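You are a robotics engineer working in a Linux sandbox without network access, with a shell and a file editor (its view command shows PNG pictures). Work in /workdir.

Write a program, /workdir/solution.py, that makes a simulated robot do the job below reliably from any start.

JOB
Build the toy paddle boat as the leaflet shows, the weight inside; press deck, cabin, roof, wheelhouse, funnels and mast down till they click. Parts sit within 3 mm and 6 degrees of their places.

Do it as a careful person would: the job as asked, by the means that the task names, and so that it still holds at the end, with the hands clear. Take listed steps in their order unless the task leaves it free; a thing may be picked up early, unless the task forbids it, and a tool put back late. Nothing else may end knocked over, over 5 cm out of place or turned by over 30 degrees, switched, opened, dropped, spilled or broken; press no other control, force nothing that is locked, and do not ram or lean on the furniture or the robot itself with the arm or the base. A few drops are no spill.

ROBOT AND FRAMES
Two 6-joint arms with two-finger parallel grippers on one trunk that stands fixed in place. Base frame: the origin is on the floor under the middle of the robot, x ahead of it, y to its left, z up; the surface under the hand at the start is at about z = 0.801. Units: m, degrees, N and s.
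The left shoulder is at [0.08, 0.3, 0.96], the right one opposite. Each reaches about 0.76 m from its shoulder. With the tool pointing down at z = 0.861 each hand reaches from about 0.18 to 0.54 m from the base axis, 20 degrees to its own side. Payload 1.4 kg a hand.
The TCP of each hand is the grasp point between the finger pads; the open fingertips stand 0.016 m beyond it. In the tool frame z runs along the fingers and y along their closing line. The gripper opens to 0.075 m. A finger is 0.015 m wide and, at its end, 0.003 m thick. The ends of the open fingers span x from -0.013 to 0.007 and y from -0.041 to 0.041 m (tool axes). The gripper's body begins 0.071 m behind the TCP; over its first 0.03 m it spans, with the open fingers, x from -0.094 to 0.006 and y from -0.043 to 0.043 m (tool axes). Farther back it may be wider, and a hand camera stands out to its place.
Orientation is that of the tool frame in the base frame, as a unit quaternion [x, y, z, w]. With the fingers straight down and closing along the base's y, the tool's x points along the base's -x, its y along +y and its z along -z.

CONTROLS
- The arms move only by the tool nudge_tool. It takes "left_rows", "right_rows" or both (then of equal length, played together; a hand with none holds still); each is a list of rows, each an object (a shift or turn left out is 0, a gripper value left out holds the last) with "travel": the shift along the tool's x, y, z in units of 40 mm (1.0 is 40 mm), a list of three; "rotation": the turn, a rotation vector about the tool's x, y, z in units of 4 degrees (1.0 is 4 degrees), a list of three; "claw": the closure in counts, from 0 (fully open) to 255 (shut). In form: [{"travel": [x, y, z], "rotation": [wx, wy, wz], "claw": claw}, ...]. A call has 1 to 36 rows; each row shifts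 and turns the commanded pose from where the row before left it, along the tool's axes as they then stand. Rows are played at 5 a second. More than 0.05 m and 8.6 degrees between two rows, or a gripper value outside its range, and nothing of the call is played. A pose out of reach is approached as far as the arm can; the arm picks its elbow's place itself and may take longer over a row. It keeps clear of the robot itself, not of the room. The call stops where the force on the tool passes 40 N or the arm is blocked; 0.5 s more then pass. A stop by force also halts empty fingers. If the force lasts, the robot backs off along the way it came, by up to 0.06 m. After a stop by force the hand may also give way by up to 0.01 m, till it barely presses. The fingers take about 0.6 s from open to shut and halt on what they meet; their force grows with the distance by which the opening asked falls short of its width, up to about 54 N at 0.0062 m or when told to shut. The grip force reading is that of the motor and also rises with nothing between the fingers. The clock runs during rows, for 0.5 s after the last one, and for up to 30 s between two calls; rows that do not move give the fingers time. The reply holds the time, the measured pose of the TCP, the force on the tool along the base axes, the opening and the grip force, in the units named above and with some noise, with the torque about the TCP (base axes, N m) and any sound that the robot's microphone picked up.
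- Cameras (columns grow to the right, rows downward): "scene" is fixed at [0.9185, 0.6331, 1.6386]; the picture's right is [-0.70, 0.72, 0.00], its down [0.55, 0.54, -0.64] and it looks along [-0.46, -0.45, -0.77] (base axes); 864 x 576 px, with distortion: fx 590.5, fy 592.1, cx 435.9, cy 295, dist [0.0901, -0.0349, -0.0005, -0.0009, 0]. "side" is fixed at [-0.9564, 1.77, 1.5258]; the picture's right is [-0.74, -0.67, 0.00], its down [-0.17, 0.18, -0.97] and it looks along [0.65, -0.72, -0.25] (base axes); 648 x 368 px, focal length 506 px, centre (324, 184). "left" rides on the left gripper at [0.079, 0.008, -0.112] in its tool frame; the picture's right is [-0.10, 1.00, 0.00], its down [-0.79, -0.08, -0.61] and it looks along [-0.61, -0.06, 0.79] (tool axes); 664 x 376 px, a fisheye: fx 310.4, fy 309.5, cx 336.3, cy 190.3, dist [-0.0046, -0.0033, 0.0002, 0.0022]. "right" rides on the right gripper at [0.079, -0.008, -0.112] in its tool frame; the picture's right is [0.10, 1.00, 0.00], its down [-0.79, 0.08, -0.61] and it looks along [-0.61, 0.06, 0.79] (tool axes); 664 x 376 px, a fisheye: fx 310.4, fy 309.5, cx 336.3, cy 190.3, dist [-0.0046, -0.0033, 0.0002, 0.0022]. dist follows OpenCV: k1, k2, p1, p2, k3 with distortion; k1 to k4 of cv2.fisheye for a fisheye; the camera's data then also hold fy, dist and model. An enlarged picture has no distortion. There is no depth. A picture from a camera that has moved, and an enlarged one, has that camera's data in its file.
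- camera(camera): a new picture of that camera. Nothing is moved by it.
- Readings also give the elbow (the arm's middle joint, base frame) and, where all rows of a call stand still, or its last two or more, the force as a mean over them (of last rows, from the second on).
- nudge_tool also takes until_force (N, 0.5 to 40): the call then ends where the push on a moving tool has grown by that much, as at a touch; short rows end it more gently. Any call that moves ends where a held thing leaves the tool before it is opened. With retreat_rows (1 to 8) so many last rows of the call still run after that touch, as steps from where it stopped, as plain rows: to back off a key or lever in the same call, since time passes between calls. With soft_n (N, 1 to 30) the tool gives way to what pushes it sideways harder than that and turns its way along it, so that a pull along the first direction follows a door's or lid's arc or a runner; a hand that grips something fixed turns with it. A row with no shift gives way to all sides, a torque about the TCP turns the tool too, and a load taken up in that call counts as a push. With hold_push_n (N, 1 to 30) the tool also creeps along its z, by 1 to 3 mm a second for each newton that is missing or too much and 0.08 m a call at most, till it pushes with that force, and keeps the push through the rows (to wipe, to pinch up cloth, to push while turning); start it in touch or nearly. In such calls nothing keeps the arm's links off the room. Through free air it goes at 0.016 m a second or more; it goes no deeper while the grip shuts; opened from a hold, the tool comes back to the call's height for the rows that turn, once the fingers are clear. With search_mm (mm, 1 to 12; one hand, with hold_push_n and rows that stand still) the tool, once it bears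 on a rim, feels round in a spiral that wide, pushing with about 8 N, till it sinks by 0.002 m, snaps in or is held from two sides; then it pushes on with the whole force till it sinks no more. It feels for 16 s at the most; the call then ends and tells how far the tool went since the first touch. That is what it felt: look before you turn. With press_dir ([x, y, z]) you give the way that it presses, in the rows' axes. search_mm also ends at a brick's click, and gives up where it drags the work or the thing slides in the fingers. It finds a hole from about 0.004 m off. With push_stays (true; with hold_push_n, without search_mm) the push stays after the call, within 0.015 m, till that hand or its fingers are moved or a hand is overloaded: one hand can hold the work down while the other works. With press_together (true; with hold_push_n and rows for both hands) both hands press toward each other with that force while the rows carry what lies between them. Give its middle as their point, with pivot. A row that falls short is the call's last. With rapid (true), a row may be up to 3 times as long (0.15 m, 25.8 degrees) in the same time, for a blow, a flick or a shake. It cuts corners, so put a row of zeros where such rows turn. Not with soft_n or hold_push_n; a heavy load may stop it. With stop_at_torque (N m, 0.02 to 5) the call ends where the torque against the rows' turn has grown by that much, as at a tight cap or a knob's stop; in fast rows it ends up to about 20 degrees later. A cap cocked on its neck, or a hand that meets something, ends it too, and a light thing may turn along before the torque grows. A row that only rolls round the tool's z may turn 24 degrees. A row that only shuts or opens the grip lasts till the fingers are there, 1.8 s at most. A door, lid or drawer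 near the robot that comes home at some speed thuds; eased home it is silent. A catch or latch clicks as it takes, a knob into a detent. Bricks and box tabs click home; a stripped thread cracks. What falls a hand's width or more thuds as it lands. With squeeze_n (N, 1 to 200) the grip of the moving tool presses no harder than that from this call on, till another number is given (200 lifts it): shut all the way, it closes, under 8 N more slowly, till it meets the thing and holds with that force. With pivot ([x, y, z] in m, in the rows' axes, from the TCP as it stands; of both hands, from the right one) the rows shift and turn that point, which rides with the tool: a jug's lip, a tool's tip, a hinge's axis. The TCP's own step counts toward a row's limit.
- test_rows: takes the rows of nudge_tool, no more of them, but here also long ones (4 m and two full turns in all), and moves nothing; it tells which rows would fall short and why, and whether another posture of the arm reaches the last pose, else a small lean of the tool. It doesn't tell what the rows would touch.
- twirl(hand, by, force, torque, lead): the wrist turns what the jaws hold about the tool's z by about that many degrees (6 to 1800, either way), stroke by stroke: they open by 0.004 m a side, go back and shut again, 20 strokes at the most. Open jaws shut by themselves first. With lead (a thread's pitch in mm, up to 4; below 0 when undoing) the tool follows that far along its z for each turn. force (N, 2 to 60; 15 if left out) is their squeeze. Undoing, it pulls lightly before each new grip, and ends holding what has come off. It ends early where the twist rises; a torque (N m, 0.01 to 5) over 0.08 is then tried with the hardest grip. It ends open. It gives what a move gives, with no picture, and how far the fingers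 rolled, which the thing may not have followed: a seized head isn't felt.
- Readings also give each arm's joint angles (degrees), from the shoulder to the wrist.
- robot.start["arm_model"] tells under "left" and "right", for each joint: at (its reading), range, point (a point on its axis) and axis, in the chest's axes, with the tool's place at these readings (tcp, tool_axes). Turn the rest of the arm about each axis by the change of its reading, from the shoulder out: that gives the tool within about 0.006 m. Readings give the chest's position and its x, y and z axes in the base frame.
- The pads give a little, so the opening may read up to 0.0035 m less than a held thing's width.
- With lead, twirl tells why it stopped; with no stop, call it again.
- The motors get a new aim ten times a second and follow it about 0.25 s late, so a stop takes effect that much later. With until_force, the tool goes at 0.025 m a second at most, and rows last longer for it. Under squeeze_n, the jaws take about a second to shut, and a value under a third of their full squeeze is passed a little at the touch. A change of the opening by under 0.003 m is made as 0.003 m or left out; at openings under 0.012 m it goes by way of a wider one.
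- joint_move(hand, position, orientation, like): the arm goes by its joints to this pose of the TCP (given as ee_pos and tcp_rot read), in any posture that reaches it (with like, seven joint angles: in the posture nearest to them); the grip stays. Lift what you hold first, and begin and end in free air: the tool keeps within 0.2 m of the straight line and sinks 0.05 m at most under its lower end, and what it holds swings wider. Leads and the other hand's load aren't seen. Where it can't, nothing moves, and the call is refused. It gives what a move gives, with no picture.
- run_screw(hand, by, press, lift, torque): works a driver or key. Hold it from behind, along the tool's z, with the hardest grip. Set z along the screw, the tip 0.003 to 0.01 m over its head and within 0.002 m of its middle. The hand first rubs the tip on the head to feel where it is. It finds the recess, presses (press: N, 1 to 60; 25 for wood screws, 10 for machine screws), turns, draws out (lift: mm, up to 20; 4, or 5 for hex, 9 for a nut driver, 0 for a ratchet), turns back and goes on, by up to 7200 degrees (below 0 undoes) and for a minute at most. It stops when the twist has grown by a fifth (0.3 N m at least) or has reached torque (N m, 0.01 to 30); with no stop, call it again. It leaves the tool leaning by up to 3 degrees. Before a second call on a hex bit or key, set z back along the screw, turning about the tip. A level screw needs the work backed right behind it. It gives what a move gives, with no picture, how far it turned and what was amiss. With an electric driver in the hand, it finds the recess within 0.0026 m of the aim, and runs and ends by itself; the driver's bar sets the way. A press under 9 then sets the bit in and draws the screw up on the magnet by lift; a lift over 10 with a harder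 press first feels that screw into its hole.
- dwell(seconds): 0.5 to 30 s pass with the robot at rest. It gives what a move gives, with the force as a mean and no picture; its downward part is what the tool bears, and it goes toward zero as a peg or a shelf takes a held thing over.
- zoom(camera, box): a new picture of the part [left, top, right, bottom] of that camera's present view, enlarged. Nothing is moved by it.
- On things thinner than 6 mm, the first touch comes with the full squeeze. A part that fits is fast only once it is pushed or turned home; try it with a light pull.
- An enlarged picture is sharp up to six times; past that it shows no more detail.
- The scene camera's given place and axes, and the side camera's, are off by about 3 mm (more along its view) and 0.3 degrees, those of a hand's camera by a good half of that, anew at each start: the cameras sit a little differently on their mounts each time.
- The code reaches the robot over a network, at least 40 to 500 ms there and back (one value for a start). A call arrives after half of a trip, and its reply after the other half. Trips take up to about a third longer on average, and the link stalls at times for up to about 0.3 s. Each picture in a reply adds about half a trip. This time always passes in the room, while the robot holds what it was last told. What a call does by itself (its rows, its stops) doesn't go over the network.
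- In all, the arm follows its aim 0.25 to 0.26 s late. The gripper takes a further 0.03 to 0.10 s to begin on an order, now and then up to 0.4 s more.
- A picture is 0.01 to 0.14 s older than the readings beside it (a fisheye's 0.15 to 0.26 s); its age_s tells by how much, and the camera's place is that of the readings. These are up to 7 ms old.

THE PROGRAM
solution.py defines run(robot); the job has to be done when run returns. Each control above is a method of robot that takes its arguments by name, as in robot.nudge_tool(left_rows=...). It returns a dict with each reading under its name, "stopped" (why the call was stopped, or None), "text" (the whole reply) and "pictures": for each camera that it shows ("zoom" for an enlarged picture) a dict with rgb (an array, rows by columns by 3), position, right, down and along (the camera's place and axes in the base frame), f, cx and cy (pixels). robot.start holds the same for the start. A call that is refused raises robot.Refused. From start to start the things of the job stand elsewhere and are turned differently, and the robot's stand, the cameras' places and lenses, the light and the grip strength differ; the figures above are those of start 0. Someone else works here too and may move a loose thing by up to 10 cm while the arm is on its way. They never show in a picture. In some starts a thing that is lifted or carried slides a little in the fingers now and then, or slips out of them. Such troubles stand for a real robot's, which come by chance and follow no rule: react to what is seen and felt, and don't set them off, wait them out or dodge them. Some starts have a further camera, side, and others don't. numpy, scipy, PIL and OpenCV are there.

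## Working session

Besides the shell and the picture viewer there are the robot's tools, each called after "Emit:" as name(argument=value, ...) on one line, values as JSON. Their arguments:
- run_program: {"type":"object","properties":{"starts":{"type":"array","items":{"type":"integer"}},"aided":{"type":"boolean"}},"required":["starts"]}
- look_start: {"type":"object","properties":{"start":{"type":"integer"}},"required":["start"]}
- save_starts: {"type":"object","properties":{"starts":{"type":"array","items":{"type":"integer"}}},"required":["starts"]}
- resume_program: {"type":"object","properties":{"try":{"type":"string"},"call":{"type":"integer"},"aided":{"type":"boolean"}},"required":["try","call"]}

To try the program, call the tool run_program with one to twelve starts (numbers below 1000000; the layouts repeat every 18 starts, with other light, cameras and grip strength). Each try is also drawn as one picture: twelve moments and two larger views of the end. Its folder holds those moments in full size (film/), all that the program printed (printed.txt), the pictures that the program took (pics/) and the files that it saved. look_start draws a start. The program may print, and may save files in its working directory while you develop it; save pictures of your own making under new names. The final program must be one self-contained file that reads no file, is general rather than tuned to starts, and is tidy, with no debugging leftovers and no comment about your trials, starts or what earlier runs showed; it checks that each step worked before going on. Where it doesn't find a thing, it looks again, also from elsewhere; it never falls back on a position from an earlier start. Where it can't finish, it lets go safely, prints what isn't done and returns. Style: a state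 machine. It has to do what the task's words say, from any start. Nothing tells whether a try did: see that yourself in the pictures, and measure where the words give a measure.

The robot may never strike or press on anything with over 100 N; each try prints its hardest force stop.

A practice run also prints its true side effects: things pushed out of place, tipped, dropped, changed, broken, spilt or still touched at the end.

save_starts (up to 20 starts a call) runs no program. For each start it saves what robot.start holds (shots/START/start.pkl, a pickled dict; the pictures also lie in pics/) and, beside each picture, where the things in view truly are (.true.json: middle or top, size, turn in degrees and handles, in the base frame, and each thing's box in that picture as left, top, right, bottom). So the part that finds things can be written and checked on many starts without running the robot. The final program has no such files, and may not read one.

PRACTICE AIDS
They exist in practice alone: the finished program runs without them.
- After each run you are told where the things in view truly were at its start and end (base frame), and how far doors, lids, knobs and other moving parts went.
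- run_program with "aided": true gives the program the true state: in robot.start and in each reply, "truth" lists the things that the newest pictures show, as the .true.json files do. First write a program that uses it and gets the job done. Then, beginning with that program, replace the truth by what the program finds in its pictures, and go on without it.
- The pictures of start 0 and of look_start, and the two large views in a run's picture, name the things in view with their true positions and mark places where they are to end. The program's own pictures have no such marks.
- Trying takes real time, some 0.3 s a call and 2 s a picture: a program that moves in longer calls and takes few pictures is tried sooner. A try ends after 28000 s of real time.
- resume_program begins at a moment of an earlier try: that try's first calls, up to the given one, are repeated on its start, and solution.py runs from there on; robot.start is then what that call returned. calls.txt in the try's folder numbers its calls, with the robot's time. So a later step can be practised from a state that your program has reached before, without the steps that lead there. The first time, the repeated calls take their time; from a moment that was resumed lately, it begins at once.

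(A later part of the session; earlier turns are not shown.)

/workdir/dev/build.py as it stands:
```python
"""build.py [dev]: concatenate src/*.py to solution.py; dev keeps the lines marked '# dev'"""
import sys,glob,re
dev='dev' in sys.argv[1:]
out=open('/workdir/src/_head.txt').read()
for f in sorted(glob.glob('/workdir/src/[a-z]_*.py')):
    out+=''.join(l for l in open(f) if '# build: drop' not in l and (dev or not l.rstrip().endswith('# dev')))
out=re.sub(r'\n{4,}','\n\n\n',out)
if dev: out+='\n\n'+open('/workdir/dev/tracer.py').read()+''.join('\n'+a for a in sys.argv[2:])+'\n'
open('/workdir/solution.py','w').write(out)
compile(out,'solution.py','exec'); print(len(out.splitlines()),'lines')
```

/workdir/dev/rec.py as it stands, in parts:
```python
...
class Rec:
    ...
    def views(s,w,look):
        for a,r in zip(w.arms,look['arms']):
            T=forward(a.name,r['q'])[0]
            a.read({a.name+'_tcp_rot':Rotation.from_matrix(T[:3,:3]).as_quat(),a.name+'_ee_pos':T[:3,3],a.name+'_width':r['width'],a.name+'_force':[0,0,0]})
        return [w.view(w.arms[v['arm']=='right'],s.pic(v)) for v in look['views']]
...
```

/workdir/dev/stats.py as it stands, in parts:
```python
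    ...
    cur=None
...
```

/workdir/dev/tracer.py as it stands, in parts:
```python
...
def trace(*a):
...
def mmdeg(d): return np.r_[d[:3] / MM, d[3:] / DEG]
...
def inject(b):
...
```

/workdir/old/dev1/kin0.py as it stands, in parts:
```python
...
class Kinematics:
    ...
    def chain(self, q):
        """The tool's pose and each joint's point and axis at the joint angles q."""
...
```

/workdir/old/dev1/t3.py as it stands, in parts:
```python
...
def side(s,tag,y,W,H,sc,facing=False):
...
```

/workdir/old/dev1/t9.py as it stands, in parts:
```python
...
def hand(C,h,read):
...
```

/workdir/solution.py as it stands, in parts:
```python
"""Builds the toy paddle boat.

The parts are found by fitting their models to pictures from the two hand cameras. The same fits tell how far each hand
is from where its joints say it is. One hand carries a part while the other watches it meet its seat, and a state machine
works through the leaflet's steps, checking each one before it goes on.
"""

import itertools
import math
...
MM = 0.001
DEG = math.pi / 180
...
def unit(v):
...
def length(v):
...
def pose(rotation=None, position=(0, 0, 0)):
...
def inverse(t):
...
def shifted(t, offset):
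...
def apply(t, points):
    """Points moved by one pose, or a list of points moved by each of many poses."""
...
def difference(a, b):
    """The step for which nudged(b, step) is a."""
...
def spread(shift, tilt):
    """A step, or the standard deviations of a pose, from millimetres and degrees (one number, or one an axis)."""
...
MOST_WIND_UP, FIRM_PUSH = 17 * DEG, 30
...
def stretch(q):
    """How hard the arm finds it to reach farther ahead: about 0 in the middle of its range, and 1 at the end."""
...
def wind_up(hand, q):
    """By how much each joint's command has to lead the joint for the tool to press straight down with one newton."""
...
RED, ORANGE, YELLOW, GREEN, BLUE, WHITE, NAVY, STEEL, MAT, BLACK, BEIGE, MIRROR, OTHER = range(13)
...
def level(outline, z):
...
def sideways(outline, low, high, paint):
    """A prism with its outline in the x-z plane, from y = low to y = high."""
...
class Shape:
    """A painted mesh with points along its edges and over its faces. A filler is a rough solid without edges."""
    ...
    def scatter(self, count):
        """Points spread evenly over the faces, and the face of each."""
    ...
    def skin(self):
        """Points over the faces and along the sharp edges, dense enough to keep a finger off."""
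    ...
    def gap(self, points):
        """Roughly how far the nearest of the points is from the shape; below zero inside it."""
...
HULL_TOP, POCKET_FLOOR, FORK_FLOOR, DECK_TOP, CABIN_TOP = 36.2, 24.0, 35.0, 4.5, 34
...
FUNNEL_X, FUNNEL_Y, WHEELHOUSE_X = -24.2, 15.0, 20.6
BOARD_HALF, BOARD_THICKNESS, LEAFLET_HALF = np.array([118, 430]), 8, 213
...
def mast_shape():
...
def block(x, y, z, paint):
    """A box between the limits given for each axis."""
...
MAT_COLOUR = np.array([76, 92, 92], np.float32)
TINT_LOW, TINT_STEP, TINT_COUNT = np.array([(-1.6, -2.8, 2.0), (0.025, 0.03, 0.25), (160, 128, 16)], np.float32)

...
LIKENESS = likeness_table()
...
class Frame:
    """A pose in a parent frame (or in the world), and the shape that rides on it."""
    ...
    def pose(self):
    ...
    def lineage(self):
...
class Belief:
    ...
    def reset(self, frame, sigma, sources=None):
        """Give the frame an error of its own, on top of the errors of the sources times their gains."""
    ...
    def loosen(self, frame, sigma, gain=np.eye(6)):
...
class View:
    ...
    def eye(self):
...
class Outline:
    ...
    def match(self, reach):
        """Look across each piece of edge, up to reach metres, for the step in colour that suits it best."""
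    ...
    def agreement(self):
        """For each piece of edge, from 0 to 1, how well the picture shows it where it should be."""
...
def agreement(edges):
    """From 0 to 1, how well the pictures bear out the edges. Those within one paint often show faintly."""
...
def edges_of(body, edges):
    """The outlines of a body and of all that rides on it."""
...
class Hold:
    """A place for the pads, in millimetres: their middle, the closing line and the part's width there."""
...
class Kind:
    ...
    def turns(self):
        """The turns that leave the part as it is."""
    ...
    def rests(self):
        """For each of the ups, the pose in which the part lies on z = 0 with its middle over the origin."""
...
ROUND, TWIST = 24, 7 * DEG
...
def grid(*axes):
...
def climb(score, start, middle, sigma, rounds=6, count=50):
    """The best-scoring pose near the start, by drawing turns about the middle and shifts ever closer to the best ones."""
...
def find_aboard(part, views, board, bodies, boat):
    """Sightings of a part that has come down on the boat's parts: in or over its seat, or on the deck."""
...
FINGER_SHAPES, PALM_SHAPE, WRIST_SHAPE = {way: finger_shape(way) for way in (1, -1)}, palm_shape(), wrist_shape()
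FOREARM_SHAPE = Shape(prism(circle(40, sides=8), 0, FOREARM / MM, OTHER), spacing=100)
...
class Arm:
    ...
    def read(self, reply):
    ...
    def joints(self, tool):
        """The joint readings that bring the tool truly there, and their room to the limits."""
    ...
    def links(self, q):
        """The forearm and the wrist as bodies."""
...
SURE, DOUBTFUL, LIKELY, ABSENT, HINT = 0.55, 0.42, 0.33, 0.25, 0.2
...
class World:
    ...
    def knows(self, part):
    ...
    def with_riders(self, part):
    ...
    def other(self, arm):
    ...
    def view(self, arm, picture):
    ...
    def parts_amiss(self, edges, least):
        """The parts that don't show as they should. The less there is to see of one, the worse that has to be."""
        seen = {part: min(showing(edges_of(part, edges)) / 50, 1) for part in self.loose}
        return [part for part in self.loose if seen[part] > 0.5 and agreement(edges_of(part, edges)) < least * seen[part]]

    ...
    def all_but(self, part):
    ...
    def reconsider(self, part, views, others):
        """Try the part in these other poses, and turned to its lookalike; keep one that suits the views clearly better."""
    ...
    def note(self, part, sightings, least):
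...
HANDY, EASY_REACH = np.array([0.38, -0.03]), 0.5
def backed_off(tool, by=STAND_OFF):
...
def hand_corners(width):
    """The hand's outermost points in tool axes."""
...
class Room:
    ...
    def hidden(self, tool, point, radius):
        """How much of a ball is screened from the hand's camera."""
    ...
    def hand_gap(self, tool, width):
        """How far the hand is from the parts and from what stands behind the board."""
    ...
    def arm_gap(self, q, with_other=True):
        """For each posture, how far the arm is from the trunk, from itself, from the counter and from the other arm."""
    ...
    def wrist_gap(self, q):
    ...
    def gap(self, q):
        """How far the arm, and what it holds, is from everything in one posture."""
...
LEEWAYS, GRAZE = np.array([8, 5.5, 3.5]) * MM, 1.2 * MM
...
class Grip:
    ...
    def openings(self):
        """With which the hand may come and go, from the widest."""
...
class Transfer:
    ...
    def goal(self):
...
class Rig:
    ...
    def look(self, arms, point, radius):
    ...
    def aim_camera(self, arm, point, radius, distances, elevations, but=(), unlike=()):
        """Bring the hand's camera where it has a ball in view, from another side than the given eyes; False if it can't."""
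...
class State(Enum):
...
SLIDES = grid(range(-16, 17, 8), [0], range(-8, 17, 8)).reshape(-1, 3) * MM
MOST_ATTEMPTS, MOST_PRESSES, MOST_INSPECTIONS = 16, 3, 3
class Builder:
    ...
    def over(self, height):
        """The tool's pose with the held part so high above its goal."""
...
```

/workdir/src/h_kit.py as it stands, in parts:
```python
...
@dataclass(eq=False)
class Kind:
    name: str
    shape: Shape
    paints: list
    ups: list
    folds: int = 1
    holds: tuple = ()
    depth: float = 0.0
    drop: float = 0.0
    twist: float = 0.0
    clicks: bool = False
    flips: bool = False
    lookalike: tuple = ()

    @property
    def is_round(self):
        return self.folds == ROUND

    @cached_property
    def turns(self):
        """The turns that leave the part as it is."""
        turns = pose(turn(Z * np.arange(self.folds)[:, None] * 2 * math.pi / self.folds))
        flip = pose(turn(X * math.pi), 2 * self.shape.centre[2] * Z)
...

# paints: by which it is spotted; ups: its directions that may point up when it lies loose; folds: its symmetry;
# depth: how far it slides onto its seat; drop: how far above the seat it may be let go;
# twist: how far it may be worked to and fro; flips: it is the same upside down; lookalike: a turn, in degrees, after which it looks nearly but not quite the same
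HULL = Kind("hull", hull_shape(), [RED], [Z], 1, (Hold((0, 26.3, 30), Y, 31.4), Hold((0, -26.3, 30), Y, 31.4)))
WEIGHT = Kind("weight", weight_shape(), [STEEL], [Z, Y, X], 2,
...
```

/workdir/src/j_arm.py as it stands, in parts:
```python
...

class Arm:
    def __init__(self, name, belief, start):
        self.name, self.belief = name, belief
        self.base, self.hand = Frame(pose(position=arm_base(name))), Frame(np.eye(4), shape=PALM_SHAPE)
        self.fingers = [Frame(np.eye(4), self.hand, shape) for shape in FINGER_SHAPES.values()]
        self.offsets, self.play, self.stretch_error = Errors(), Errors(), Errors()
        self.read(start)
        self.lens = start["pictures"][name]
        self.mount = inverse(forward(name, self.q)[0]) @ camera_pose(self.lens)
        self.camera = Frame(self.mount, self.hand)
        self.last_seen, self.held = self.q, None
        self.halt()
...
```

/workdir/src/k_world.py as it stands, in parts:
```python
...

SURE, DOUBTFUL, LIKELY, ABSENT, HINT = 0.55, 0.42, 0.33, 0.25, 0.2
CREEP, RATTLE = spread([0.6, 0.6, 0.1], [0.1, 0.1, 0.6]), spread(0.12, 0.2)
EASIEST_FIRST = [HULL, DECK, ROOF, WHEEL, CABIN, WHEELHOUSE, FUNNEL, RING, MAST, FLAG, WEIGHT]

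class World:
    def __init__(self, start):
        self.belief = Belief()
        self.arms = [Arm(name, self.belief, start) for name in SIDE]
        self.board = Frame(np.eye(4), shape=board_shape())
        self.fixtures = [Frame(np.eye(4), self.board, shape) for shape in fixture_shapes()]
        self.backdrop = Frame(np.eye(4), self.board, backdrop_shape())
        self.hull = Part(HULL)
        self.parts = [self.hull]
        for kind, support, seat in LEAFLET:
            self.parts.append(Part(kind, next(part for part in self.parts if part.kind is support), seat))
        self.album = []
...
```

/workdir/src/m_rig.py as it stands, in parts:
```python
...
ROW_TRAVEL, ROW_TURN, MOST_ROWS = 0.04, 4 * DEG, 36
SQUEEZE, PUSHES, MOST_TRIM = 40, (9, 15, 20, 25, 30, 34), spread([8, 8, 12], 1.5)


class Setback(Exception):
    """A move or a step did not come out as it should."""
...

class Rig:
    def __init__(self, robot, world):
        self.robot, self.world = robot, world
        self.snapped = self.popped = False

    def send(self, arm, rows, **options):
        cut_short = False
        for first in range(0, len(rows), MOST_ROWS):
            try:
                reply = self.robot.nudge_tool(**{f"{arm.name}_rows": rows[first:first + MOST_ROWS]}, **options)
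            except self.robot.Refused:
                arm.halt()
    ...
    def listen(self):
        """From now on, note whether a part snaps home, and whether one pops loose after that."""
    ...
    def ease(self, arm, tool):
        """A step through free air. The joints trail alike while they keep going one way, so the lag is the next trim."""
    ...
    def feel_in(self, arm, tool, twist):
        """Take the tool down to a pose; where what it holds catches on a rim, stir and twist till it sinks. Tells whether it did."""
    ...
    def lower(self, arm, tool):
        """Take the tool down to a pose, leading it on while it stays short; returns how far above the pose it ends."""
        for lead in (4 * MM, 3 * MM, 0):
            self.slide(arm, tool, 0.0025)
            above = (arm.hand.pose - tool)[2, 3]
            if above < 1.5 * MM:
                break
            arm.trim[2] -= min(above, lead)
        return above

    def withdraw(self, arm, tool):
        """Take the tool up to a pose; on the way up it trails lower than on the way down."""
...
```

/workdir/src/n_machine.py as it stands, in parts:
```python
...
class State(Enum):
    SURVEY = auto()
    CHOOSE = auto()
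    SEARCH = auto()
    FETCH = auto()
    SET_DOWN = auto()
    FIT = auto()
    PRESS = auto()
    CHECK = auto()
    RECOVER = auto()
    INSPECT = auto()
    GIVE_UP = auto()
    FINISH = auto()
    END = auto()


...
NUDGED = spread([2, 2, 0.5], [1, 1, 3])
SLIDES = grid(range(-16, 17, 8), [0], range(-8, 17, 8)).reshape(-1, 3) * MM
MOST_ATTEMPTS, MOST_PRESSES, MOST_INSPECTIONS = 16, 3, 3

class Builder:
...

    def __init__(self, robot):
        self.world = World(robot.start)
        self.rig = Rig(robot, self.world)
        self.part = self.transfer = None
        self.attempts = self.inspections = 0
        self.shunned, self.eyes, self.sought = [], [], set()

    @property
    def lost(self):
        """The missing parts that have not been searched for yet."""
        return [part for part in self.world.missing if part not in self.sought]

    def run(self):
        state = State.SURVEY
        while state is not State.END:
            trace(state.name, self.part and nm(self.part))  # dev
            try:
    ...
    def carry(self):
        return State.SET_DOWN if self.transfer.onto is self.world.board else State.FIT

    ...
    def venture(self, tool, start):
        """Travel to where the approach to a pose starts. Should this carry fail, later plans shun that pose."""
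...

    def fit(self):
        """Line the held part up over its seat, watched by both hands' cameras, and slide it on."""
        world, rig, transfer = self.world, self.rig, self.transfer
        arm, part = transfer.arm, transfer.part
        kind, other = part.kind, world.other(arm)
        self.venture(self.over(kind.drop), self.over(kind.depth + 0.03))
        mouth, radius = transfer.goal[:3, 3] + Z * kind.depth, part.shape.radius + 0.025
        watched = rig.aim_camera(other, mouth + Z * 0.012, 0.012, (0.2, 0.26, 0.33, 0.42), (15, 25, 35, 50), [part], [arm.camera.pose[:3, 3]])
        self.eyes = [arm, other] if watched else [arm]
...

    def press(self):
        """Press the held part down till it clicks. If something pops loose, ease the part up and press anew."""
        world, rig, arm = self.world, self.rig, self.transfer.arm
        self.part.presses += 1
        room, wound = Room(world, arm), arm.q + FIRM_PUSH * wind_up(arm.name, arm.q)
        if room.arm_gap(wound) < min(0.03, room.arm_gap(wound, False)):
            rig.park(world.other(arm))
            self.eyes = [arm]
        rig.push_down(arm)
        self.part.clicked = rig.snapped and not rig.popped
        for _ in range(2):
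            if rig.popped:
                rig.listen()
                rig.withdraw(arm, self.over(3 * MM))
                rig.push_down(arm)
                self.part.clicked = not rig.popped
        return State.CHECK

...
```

```bash
cd /workdir && rm -rf /workdir/src_026 && cp -r src src_026 && cat > /tmp/e.py <<'E'
import glob,re
TEXT = r'''
@c145
on_faces = self.scatter(int(self.areas.sum() / (6 * MM) ** 2))[0]
return np.vstack([on_faces, self.edge_points[self.edge_sharp][::2]])
@d75
outside = [level(outer, z) for z in (0, 1, 7, CABIN_TOP)]
rings = [level(inner, 0), *outside, level(inner, CABIN_TOP), level(inner, 0)]
@d135
"""Beside the leaflet's foot the mat's edge is hard to make out: a filler hides that stretch."""
@d145
posts = [((-50, 387), 3, 13), ((176, -286), 28, 91), ((176, -397), 22, 25),
         ((165, 269), 8, 69), ((165, 299), 8, 69)]
@d149,150
LEAFLET_SECTION = [(120, -8), (500, -8), (500, 270), (310, 270), (120, 6)]
LEAFLET_SHAPE = Shape(sideways(LEAFLET_SECTION, -LEAFLET_HALF, LEAFLET_HALF, OTHER), spacing=100)
@d155,156
rows = [(153, (-560, -445), 25), (160, (320, 455), 0), (160, (455, 800), 38),
        (205, (-800, 800), 40), (260, (-800, 800), 200)]
blocks = [block((front, 500), span, (-8, top), OTHER) for front, span, top in rows]
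return Shape(*LEAFLET_SHAPE.solids, *blocks, spacing=100)
@e44
red, blue, bright = [low + step * np.arange(0.5, count) for low, step, count in zip(TINT_LOW, TINT_STEP, TINT_BINS)]
@e50
variance = width**2 + 2 / np.exp(2 * bright)
off = ((tint - pale - along[..., None] * line) ** 2).sum(-1, keepdims=True) / variance
@e60
GROUND_PAINTS = [MAT, BEIGE], [MAT], [MAT, BEIGE, WHITE, STEEL]
GROUND_LIKENESS = np.maximum([LIKENESS[paints].max(0) for paints in GROUND_PAINTS], 0.3)
@f127
"""Note which pixels show neither these bodies nor the robot, and how much each looks like bare ground.
@g69
within_one_paint = (self.paints[0] != BLACK) * (0.4 if reach < 2.5 * MM else 0.05)
self.trust = self.merit * np.where(self.border, 1, within_one_paint)
@h98
(Hold((0, 0, 12), Y, 56), *[Hold((WHEELHOUSE_X, 0, 21), closing, 17.8, 0.5) for closing in (Y, X)]),
@h103
(Hold((0, 0, 27), Y, 18.6), Hold((0, 0, 36), Y, 19, 0.6), Hold((0, 0, 12), Y, 18.4, 0.6),
 Hold((0, 0, 22), Z, 44, 1)),
@h105
MAST = Kind("mast", mast_shape(), [WHITE], [Z, X], ROUND, (Hold((0, 0, 45), Y, 12.2),),
            14.5 * MM, twist=TWIST, clicks=True)
@h148
"""The first part with the others on it, as one thing. It can be held by what has clicked on near its middle."""
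@h156
holds += [Hold(where[:3, :3] @ hold.point + by, where[:3, :3] @ hold.closing, hold.width, hold.cost)
          for hold in part.kind.holds]
@i17
"""For each pose: by how much the shape's paints outweigh the ground, and how much of it shows and is hidden.
@i37
"""The best-scoring pose near the start, by drawing shifts and turns about the middle ever closer to the best."""
@i62
start = pose(position=np.median(cells[votes > 0], 0))
return climb(score, start, np.zeros(3), spread([30, 90, 0], [0, 0, 8]), 12, 80)[0]
@i66
"""The height of the board, taken as larger by the margin, or of the counter, at places in the board's axes."""
@i71
"""Places on and round the board, whose top is the plane, where the views show patches of the kind's paints."""
@i73
height = apply(kind.rests[0], kind.shape.centre)[2]
cells = grid(np.arange(-0.135, 0.2, pitch), np.arange(-0.56, 0.56, pitch), [height])[:, :, 0]
@i81
narrow, wide = 0.3 * radius / pitch, int(3.5 * radius / pitch)
patches = [cv2.GaussianBlur(share, (0, 0), narrow) - 1.2 * cv2.blur(share, (wide, wide)) for share in shares]
@i82
@i142
where, gain = climb(score, poses[best], shape.centre, np.r_[reach / 2, reach / 2, 0, 0, 0, 12 * DEG], 4, 36)
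@j14,15
HAND_BALLS = MM * np.array([(-5, 38, -5, 24), (-5, -38, -5, 24), (-20, 45, -50, 38), (-20, -45, -50, 38),
                            (-65, 40, -75, 42), (-65, -40, -75, 42), (-35, 0, -100, 50), (-44, 0, -165, 50),
                            (35, 0, -127, 25), (82, 0, -125, 26)])
@j68,69
sources = {self.offsets: by_joints, self.play: by_joints, self.base: by_base,
           self.stretch_error: stretch(self.q) * np.eye(6)}
self.belief.reset(self.hand, spread(0.15, 0.06), sources)
@j108
"""The middles of balls round the hand, the wrist's yaw motor, the forearm (four) and the upper arm (four)."""
@j120
return [Frame(self.to_world @ pose(np.c_[np.cross(unit(run), axes[3]), -axes[3], unit(run)], at), shape=shape)
@j121
for shape, at, run in ((FOREARM_SHAPE, elbow, wrist - elbow), (WRIST_SHAPE, wrist, centre - wrist))]
@k98,100
seen = [edge for edge in edges if edge.view.frame is arm.camera and arm.hand not in edge.body.lineage()]
things = [edges_of(part, seen) for part in self.loose]
things.append([edge for edge in seen if edge.body is self.board])
wrong = [agreement(thing) < least for thing in things if sum(edge.border.sum() for edge in thing) > 15]
@k108
return [part for part, share in seen.items() if share > 0.5 and merit_of(part, edges) < least * share]
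@k123,124
for find, least, remedy in ((self.arms_amiss, DOUBTFUL, Arm.unsettle),
                            (self.parts_amiss, DOUBTFUL, self.unsettle),
                            (self.parts_amiss, ABSENT, self.forget)):
@k139
"""Try the part in these other poses and as its lookalike; keep one that suits the views clearly better."""
@k158
sightings = find_aboard(part, views, self.board, self.all_but(part), self.with_riders(self.hull))
return self.note(part, sightings, least)
@l76
behind = self.backdrop.gap(apply(self.to_board, corners))
return min(shape.gap(apply(inverse(where), near)), self.height(corners), behind)
@l84
gaps = [self.arm_gap(q), self.wrist_gap(q), self.hand_gap(tool, arm.width),
        self.height(apply(tool, hand_corners(arm.width)))]
@l99
count = 2 + int(max(abs(goal - arm.q).max() / (7 * DEG), length(last[:3, 3] - first[:3, 3]) / 0.028))
along = np.linspace(0, 1, count)[:, None]
@l123
choices = grid(np.arange(-135, 136, 15), elevations, (-25, 0, 25), distances)
azimuth, elevation, roll, distance = choices.reshape(-1, 4).T
@l204
outline = part.shape.skin[::1 + len(part.shape.skin) // 150]
remoteness = abs(apply(world.board.pose, spots)[:, 0] - HANDY[0])
@l258
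leads = np.array([abs(wind_up(arm.name, arm.joints(tools)[0])).max(-1) for arm in self.world.arms])
strain = leads * FIRM_PUSH / MOST_WIND_UP
@l266
if (reach.min() < 0 or min(*room.arm_gap(q, False), room.wrist_gap(q[0])) < 8 * MM
        or room.hand_gap(tool, grip.width) < 0):
@l275,276
middle, (leeway, opening) = apply(self.places[place], self.part.shape.centre), best
blind = place != self.seat and room.hidden(backed_off(tool, 0.02), middle, 0.01)
tight = np.inf if leeway < -GRAZE else max(1 - leeway / (7 * MM), 0) ** 2.5
return 4 * tight + 1.5 * failures + 2 * blind, opening
@l313
where @ turns[left] @ inverse(turns[taken]), *[self.openings[hold] for hold in chain[:2]], cost)
@l335
"""The next carry towards seating a part: of the part, of a boat that is too far off, or of what is in the way."""
@m22
"""The rows that take the command through these postures, rounded as the robot plays them, and where they end."""
@m87
"""A step through free air. The joints trail alike while they keep their way, so the lag is the next trim."""
@m101
"""Go down to a pose; where the held part catches on a rim, stir and twist. Tells whether it sank."""
@m151
"""Let go. Where something stops the fingers, they open just a little, and fully once they are above it."""
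@m198
"""Bring the camera where it sees a ball, from another side than the given eyes; False if it can't."""
@m201
screens = [other.hand, *other.fingers, *other.links(other.q)]
screens += [part for part in world.known if part not in but]
@n24
AFTER_SETBACK = {State.PRESS: State.CHECK, State.INSPECT: State.FINISH, State.GIVE_UP: State.FINISH,
                 State.FINISH: State.END}
@n76
"""Look down on a place, with an empty hand if possible and else with the nearer one."""
@n83,85
unlike = [arm.camera.pose[:3, 3], point - X]
if rig.aim_camera(arm, point, radius / 2, distances, (45, 57, 69), seen_through, unlike):
    rig.look([arm], point, radius)
    return
@n125
"""Look for a missing part: on the boat if it was last seen there, then along the board, nearest first."""
@n172
strayed = part.kind.distance(part.pose, planned @ inverse(transfer.grasp), spread(12, 12)) > 1
if strayed or not world.knows(part):
@n229
watched = rig.aim_camera(other, mouth + Z * 0.012, 0.012, (0.2, 0.26, 0.33, 0.42), (15, 25, 35, 50),
                         but=[part], unlike=[arm.camera.pose[:3, 3]])
@n234
slides = arm.hand.pose @ shifted(part.local, SLIDES) if slid else []
world.reconsider(part, world.album[-len(self.eyes):], slides)
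@n236
strayed = kind.distance(part.local, inverse(transfer.grasp), spread(7, 9)) > 1
if strayed or arm.joints(self.over(kind.drop))[1] < -DEG:
@n321
if all(part.done for part in loose) or self.inspections >= MOST_INSPECTIONS:
    return State.FINISH
return State.CHOOSE
@n343
faults += [f"the {part.kind.name} was not heard to click" for part in parts
           if part.done and part.kind.clicks and not part.clicked]
'''
edits={}
for blk in re.split(r'\n@(?=[a-n]\d)',TEXT)[1:]:
    head,*lines=blk.rstrip('\n').split('\n'); ns=[int(x) for x in head[1:].split(',')]
    edits.setdefault(head[0],[]).append((ns[0],ns[-1],lines))
for k,es in edits.items():
    f=glob.glob('/workdir/src/%s_*.py'%k)[0]; L=open(f).read().split('\n')
    for a,b,lines in sorted(es,reverse=True):
        ind=re.match(' *',L[a-1]).group()
        if b>a or not lines: print(k,a,'| last replaced:',L[b-1].strip()[:90])
        L[a-1:b]=[ind+l for l in lines]
    s='\n'.join(L).replace('TINT_COUNT','TINT_BINS').replace('merit_of(part, edges)','agreement(edges_of(part, edges))')
    open(f,'w').write(s)
E
python /tmp/e.py; python dev/build.py; awk 'length>120' solution.py
```

```text
d 155 | last replaced: return Shape(*LEAFLET_SHAPE.solids, *[block((front, 500), span, (-8, top), OTHER) for fron
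d 149 | last replaced: spacing=100)
i 82 | last replaced: for share in shares]
j 68 | last replaced: self.stretch_error: stretch(self.q) * np.eye(6)})
j 14 | last replaced: (-65, -40, -75, 42), (-35, 0, -100, 50), (-44, 0, -165, 50), (35, 0, -127, 25), (82, 0, -1
k 123 | last replaced: (self.parts_amiss, ABSENT, self.forget)):
k 98 | last replaced: wrong = [agreement(thing) < least for thing in things if sum(outline.border.sum() for outl
l 275 | last replaced: return (np.inf if best[0] < -GRAZE else 4 * max(1 - best[0] / (7 * MM), 0) ** 2.5 + 1.5 * 
n 83 | last replaced: return []
2512 lines
is from where its joints say it is. One hand carries a part while the other watches it meet its seat, and a state machine
# twist: how far it may be worked to and fro; flips: it is the same upside down; lookalike: a turn, in degrees, after which it looks nearly but not quite the same
        return [part for part, share in seen.items() if share > 0.5 and agreement(edges_of(part, edges)) < least * share]
```

```bash
cd /workdir && cat > /tmp/e.py <<'E'
import sys; sys.path.insert(0,'/workdir/dev'); from ed import *
open('/workdir/src/_head.txt','w').write('''"""Builds the toy paddle boat.

The parts are found by fitting their models to pictures from the two hand cameras. The same fits tell how far each hand
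is from where its joints say it is. One hand carries a part while the other watches it meet its seat. The state machine
at the end of this file works through the leaflet's steps, and checks each one before it goes on.
"""

''')
sub('k_world.py','''        return [part for part, share in seen.items() if share > 0.5 and agreement(edges_of(part, edges)) < least * share]
''','''        return [part for part, share in seen.items()
                if share > 0.5 and agreement(edges_of(part, edges)) < least * share]
''','''class World:
''','''class World:
    """The arms, the board and the parts as they are believed to stand, and an album of the latest views."""

''','SURE, DOUBTFUL, LIKELY','# How well a picture has to bear out a part, from 0 to 1\nSURE, DOUBTFUL, LIKELY','CREEP, RATTLE =','# How far a part may move between two pictures: on the board, and on its seat or in a hand\nCREEP, RATTLE =')
s=open('/workdir/src/h_kit.py').read()
a=s.index('# paints: by which'); b=s.index('HULL = Kind(')
s=s[:a]+s[b:]
a=s.index('class Kind:'); b=s.index('    @property\n    def is_round')
s=s[:a]+'''class Kind:
    name: str
    shape: Shape
    paints: list  # by which it is spotted
    ups: list  # its directions that may point up when it lies loose
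    folds: int = 1  # its symmetry about z
    holds: tuple = ()
    depth: float = 0.0  # how far it slides onto its seat
    drop: float = 0.0  # how far above the seat it may be let go
    twist: float = 0.0  # how far it may be worked to and fro
    clicks: bool = False
    flips: bool = False  # it is the same upside down
    lookalike: tuple = ()  # a turn, in degrees, after which it looks nearly but not quite the same

'''+s[b:]
open('/workdir/src/h_kit.py','w').write(s)
sub('j_arm.py','''class Arm:
''','''class Arm:
    """Its joints read q, are meant to reach target and are commanded to aim; trim is the tool's lead between these."""

''')
sub('m_rig.py','''class Rig:
''','''class Rig:
    """Makes all calls to the robot, and hands their readings and pictures on to the world."""

''','''SQUEEZE, PUSHES, MOST_TRIM = 40, (9, 15, 20, 25, 30, 34), spread([8, 8, 12], 1.5)
''','''SQUEEZE, PUSHES = 40, (9, 15, 20, 25, 30, 34)  # newtons
MOST_TRIM = spread([8, 8, 12], 1.5)
''')
s=open('/workdir/src/n_machine.py').read()
a=s.index('    def fit(self):'); b=s.index('    def press(self):')
s=s[:a]+'''    def bring(self):
        """Take the held part over its seat, and the other hand where its camera can watch from the side."""
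        world, arm, part = self.world, self.transfer.arm, self.transfer.part
        other = world.other(arm)
        self.venture(self.over(part.kind.drop), self.over(part.kind.depth + 0.03))
        gap = self.transfer.goal[:3, 3] + Z * (part.kind.depth + 0.012)
        watched = self.rig.aim_camera(other, gap, 0.012, (0.2, 0.26, 0.33, 0.42), (15, 25, 35, 50),
                                      but=[part], unlike=[arm.camera.pose[:3, 3]])
        self.eyes, self.offers = [arm, other] if watched else [arm], 0
        world.belief.loosen(part, spread([2, 0.3, 2], [1, 4, 1]))
        return State.LINE_UP

    def line_up(self):
        """See how the part lies in the fingers, and lower it by steps to the mouth of its seat."""
        world, rig, transfer = self.world, self.rig, self.transfer
        arm, part, kind = transfer.arm, transfer.part, transfer.part.kind
        mouth = transfer.goal[:3, 3] + Z * kind.depth
        slid = agreement(edges_of(part, rig.look(self.eyes, mouth, 0.12))) < SURE
        slides = arm.hand.pose @ shifted(part.local, SLIDES) if slid else []
        world.reconsider(part, world.album[-len(self.eyes):], slides)
        trace("  in hand", mmdeg(difference(part.local, inverse(transfer.grasp))))  # dev
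        strayed = kind.distance(part.local, inverse(transfer.grasp), spread(7, 9)) > 1
        if strayed or arm.joints(self.over(kind.drop))[1] < -DEG:
            return State.CHOOSE
        inject(self)  # dev
        for heights, focus in (((18, 12), 15), ((7, 3), 10)):
            for height in heights:
                rig.ease(arm, self.over(kind.depth + height * MM))
            rig.look(self.eyes, mouth + Z * focus * MM, part.shape.radius + 0.025)
        return State.SLIDE_ON

    def slide_on(self):
        """Feel the part onto its seat. If it is not in line or does not sink, draw it back and offer it anew."""
        world, rig, transfer = self.world, self.rig, self.transfer
        arm, part, kind = transfer.arm, transfer.part, transfer.part.kind
        trace("  above", mmdeg(difference(part.pose, shifted(transfer.goal, Z * kind.depth))))  # dev
        in_line = length((part.pose - transfer.goal)[:2, 3]) < 2.5 * MM
        if in_line and rig.feel_in(arm, self.over(kind.depth - 7.5 * MM), kind.twist):
            rig.listen()
            rig.lower(arm, self.over(kind.drop or 3 * MM))
            trace("  down", mmdeg(difference(part.pose, transfer.goal)))  # dev
            return State.PRESS if kind.clicks else State.CHECK
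        trace("  AGAIN", mmdeg(difference(part.pose, shifted(transfer.goal, Z * kind.depth))))  # dev
        rig.withdraw(arm, self.over(kind.depth + 0.03))
        world.belief.loosen(part, spread(1, 2))
        world.belief.loosen(world.hull, NUDGED)
        self.offers += 1
        if self.offers >= MOST_OFFERS:
            raise Setback(f"the {kind.name} does not go onto its seat")
        return State.LINE_UP

'''+s[b:]
s=s.replace('    FIT = auto()\n','    BRING = auto()\n    LINE_UP = auto()\n    SLIDE_ON = auto()\n').replace('State.FIT','State.BRING')
s=s.replace('MOST_ATTEMPTS, MOST_PRESSES, MOST_INSPECTIONS = 16, 3, 3','MOST_ATTEMPTS, MOST_OFFERS, MOST_PRESSES, MOST_INSPECTIONS = 16, 3, 3, 3').replace('self.attempts = self.inspections = 0','self.attempts = self.offers = self.inspections = 0')
open('/workdir/src/n_machine.py','w').write(s)
sub('m_rig.py','''leading it on while it stays short; returns how far above the pose it ends."""''','''leading it on while it stays short."""''','''            arm.trim[2] -= min(above, lead)
        return above
''','''            arm.trim[2] -= min(above, lead)
''')
E
python /tmp/e.py; sed -i 's/ FIT (/ BRING (/' dev/stats.py; python dev/build.py; awk 'length>120' solution.py; python dev/build.py dev; grep -n "look_over" src/*.py | cut -c1-140
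```

```text
2532 lines
2618 lines
src/n_machine.py:73:            self.look_over(apply(world.board.pose, (0, y, 0)), 0.18)
src/n_machine.py:78:    def look_over(self, point, radius, distances=(0.3, 0.36, 0.45)):
src/n_machine.py:100:            self.look_over(part.centre, part.shape.radius + 0.05, (0.22, 0.28, 0.36))
src/n_machine.py:135:                self.look_over(apply(part.home, part.shape.centre), radius, (0.25, 0.3, 0.36))
src/n_machine.py:142:                self.look_over(place, 0.18)
src/n_machine.py:337:            self.look_over(apply(world.hull.pose, (x * MM, 0, 0.07)), 0.09, (0.22, 0.28, 0.36))
```

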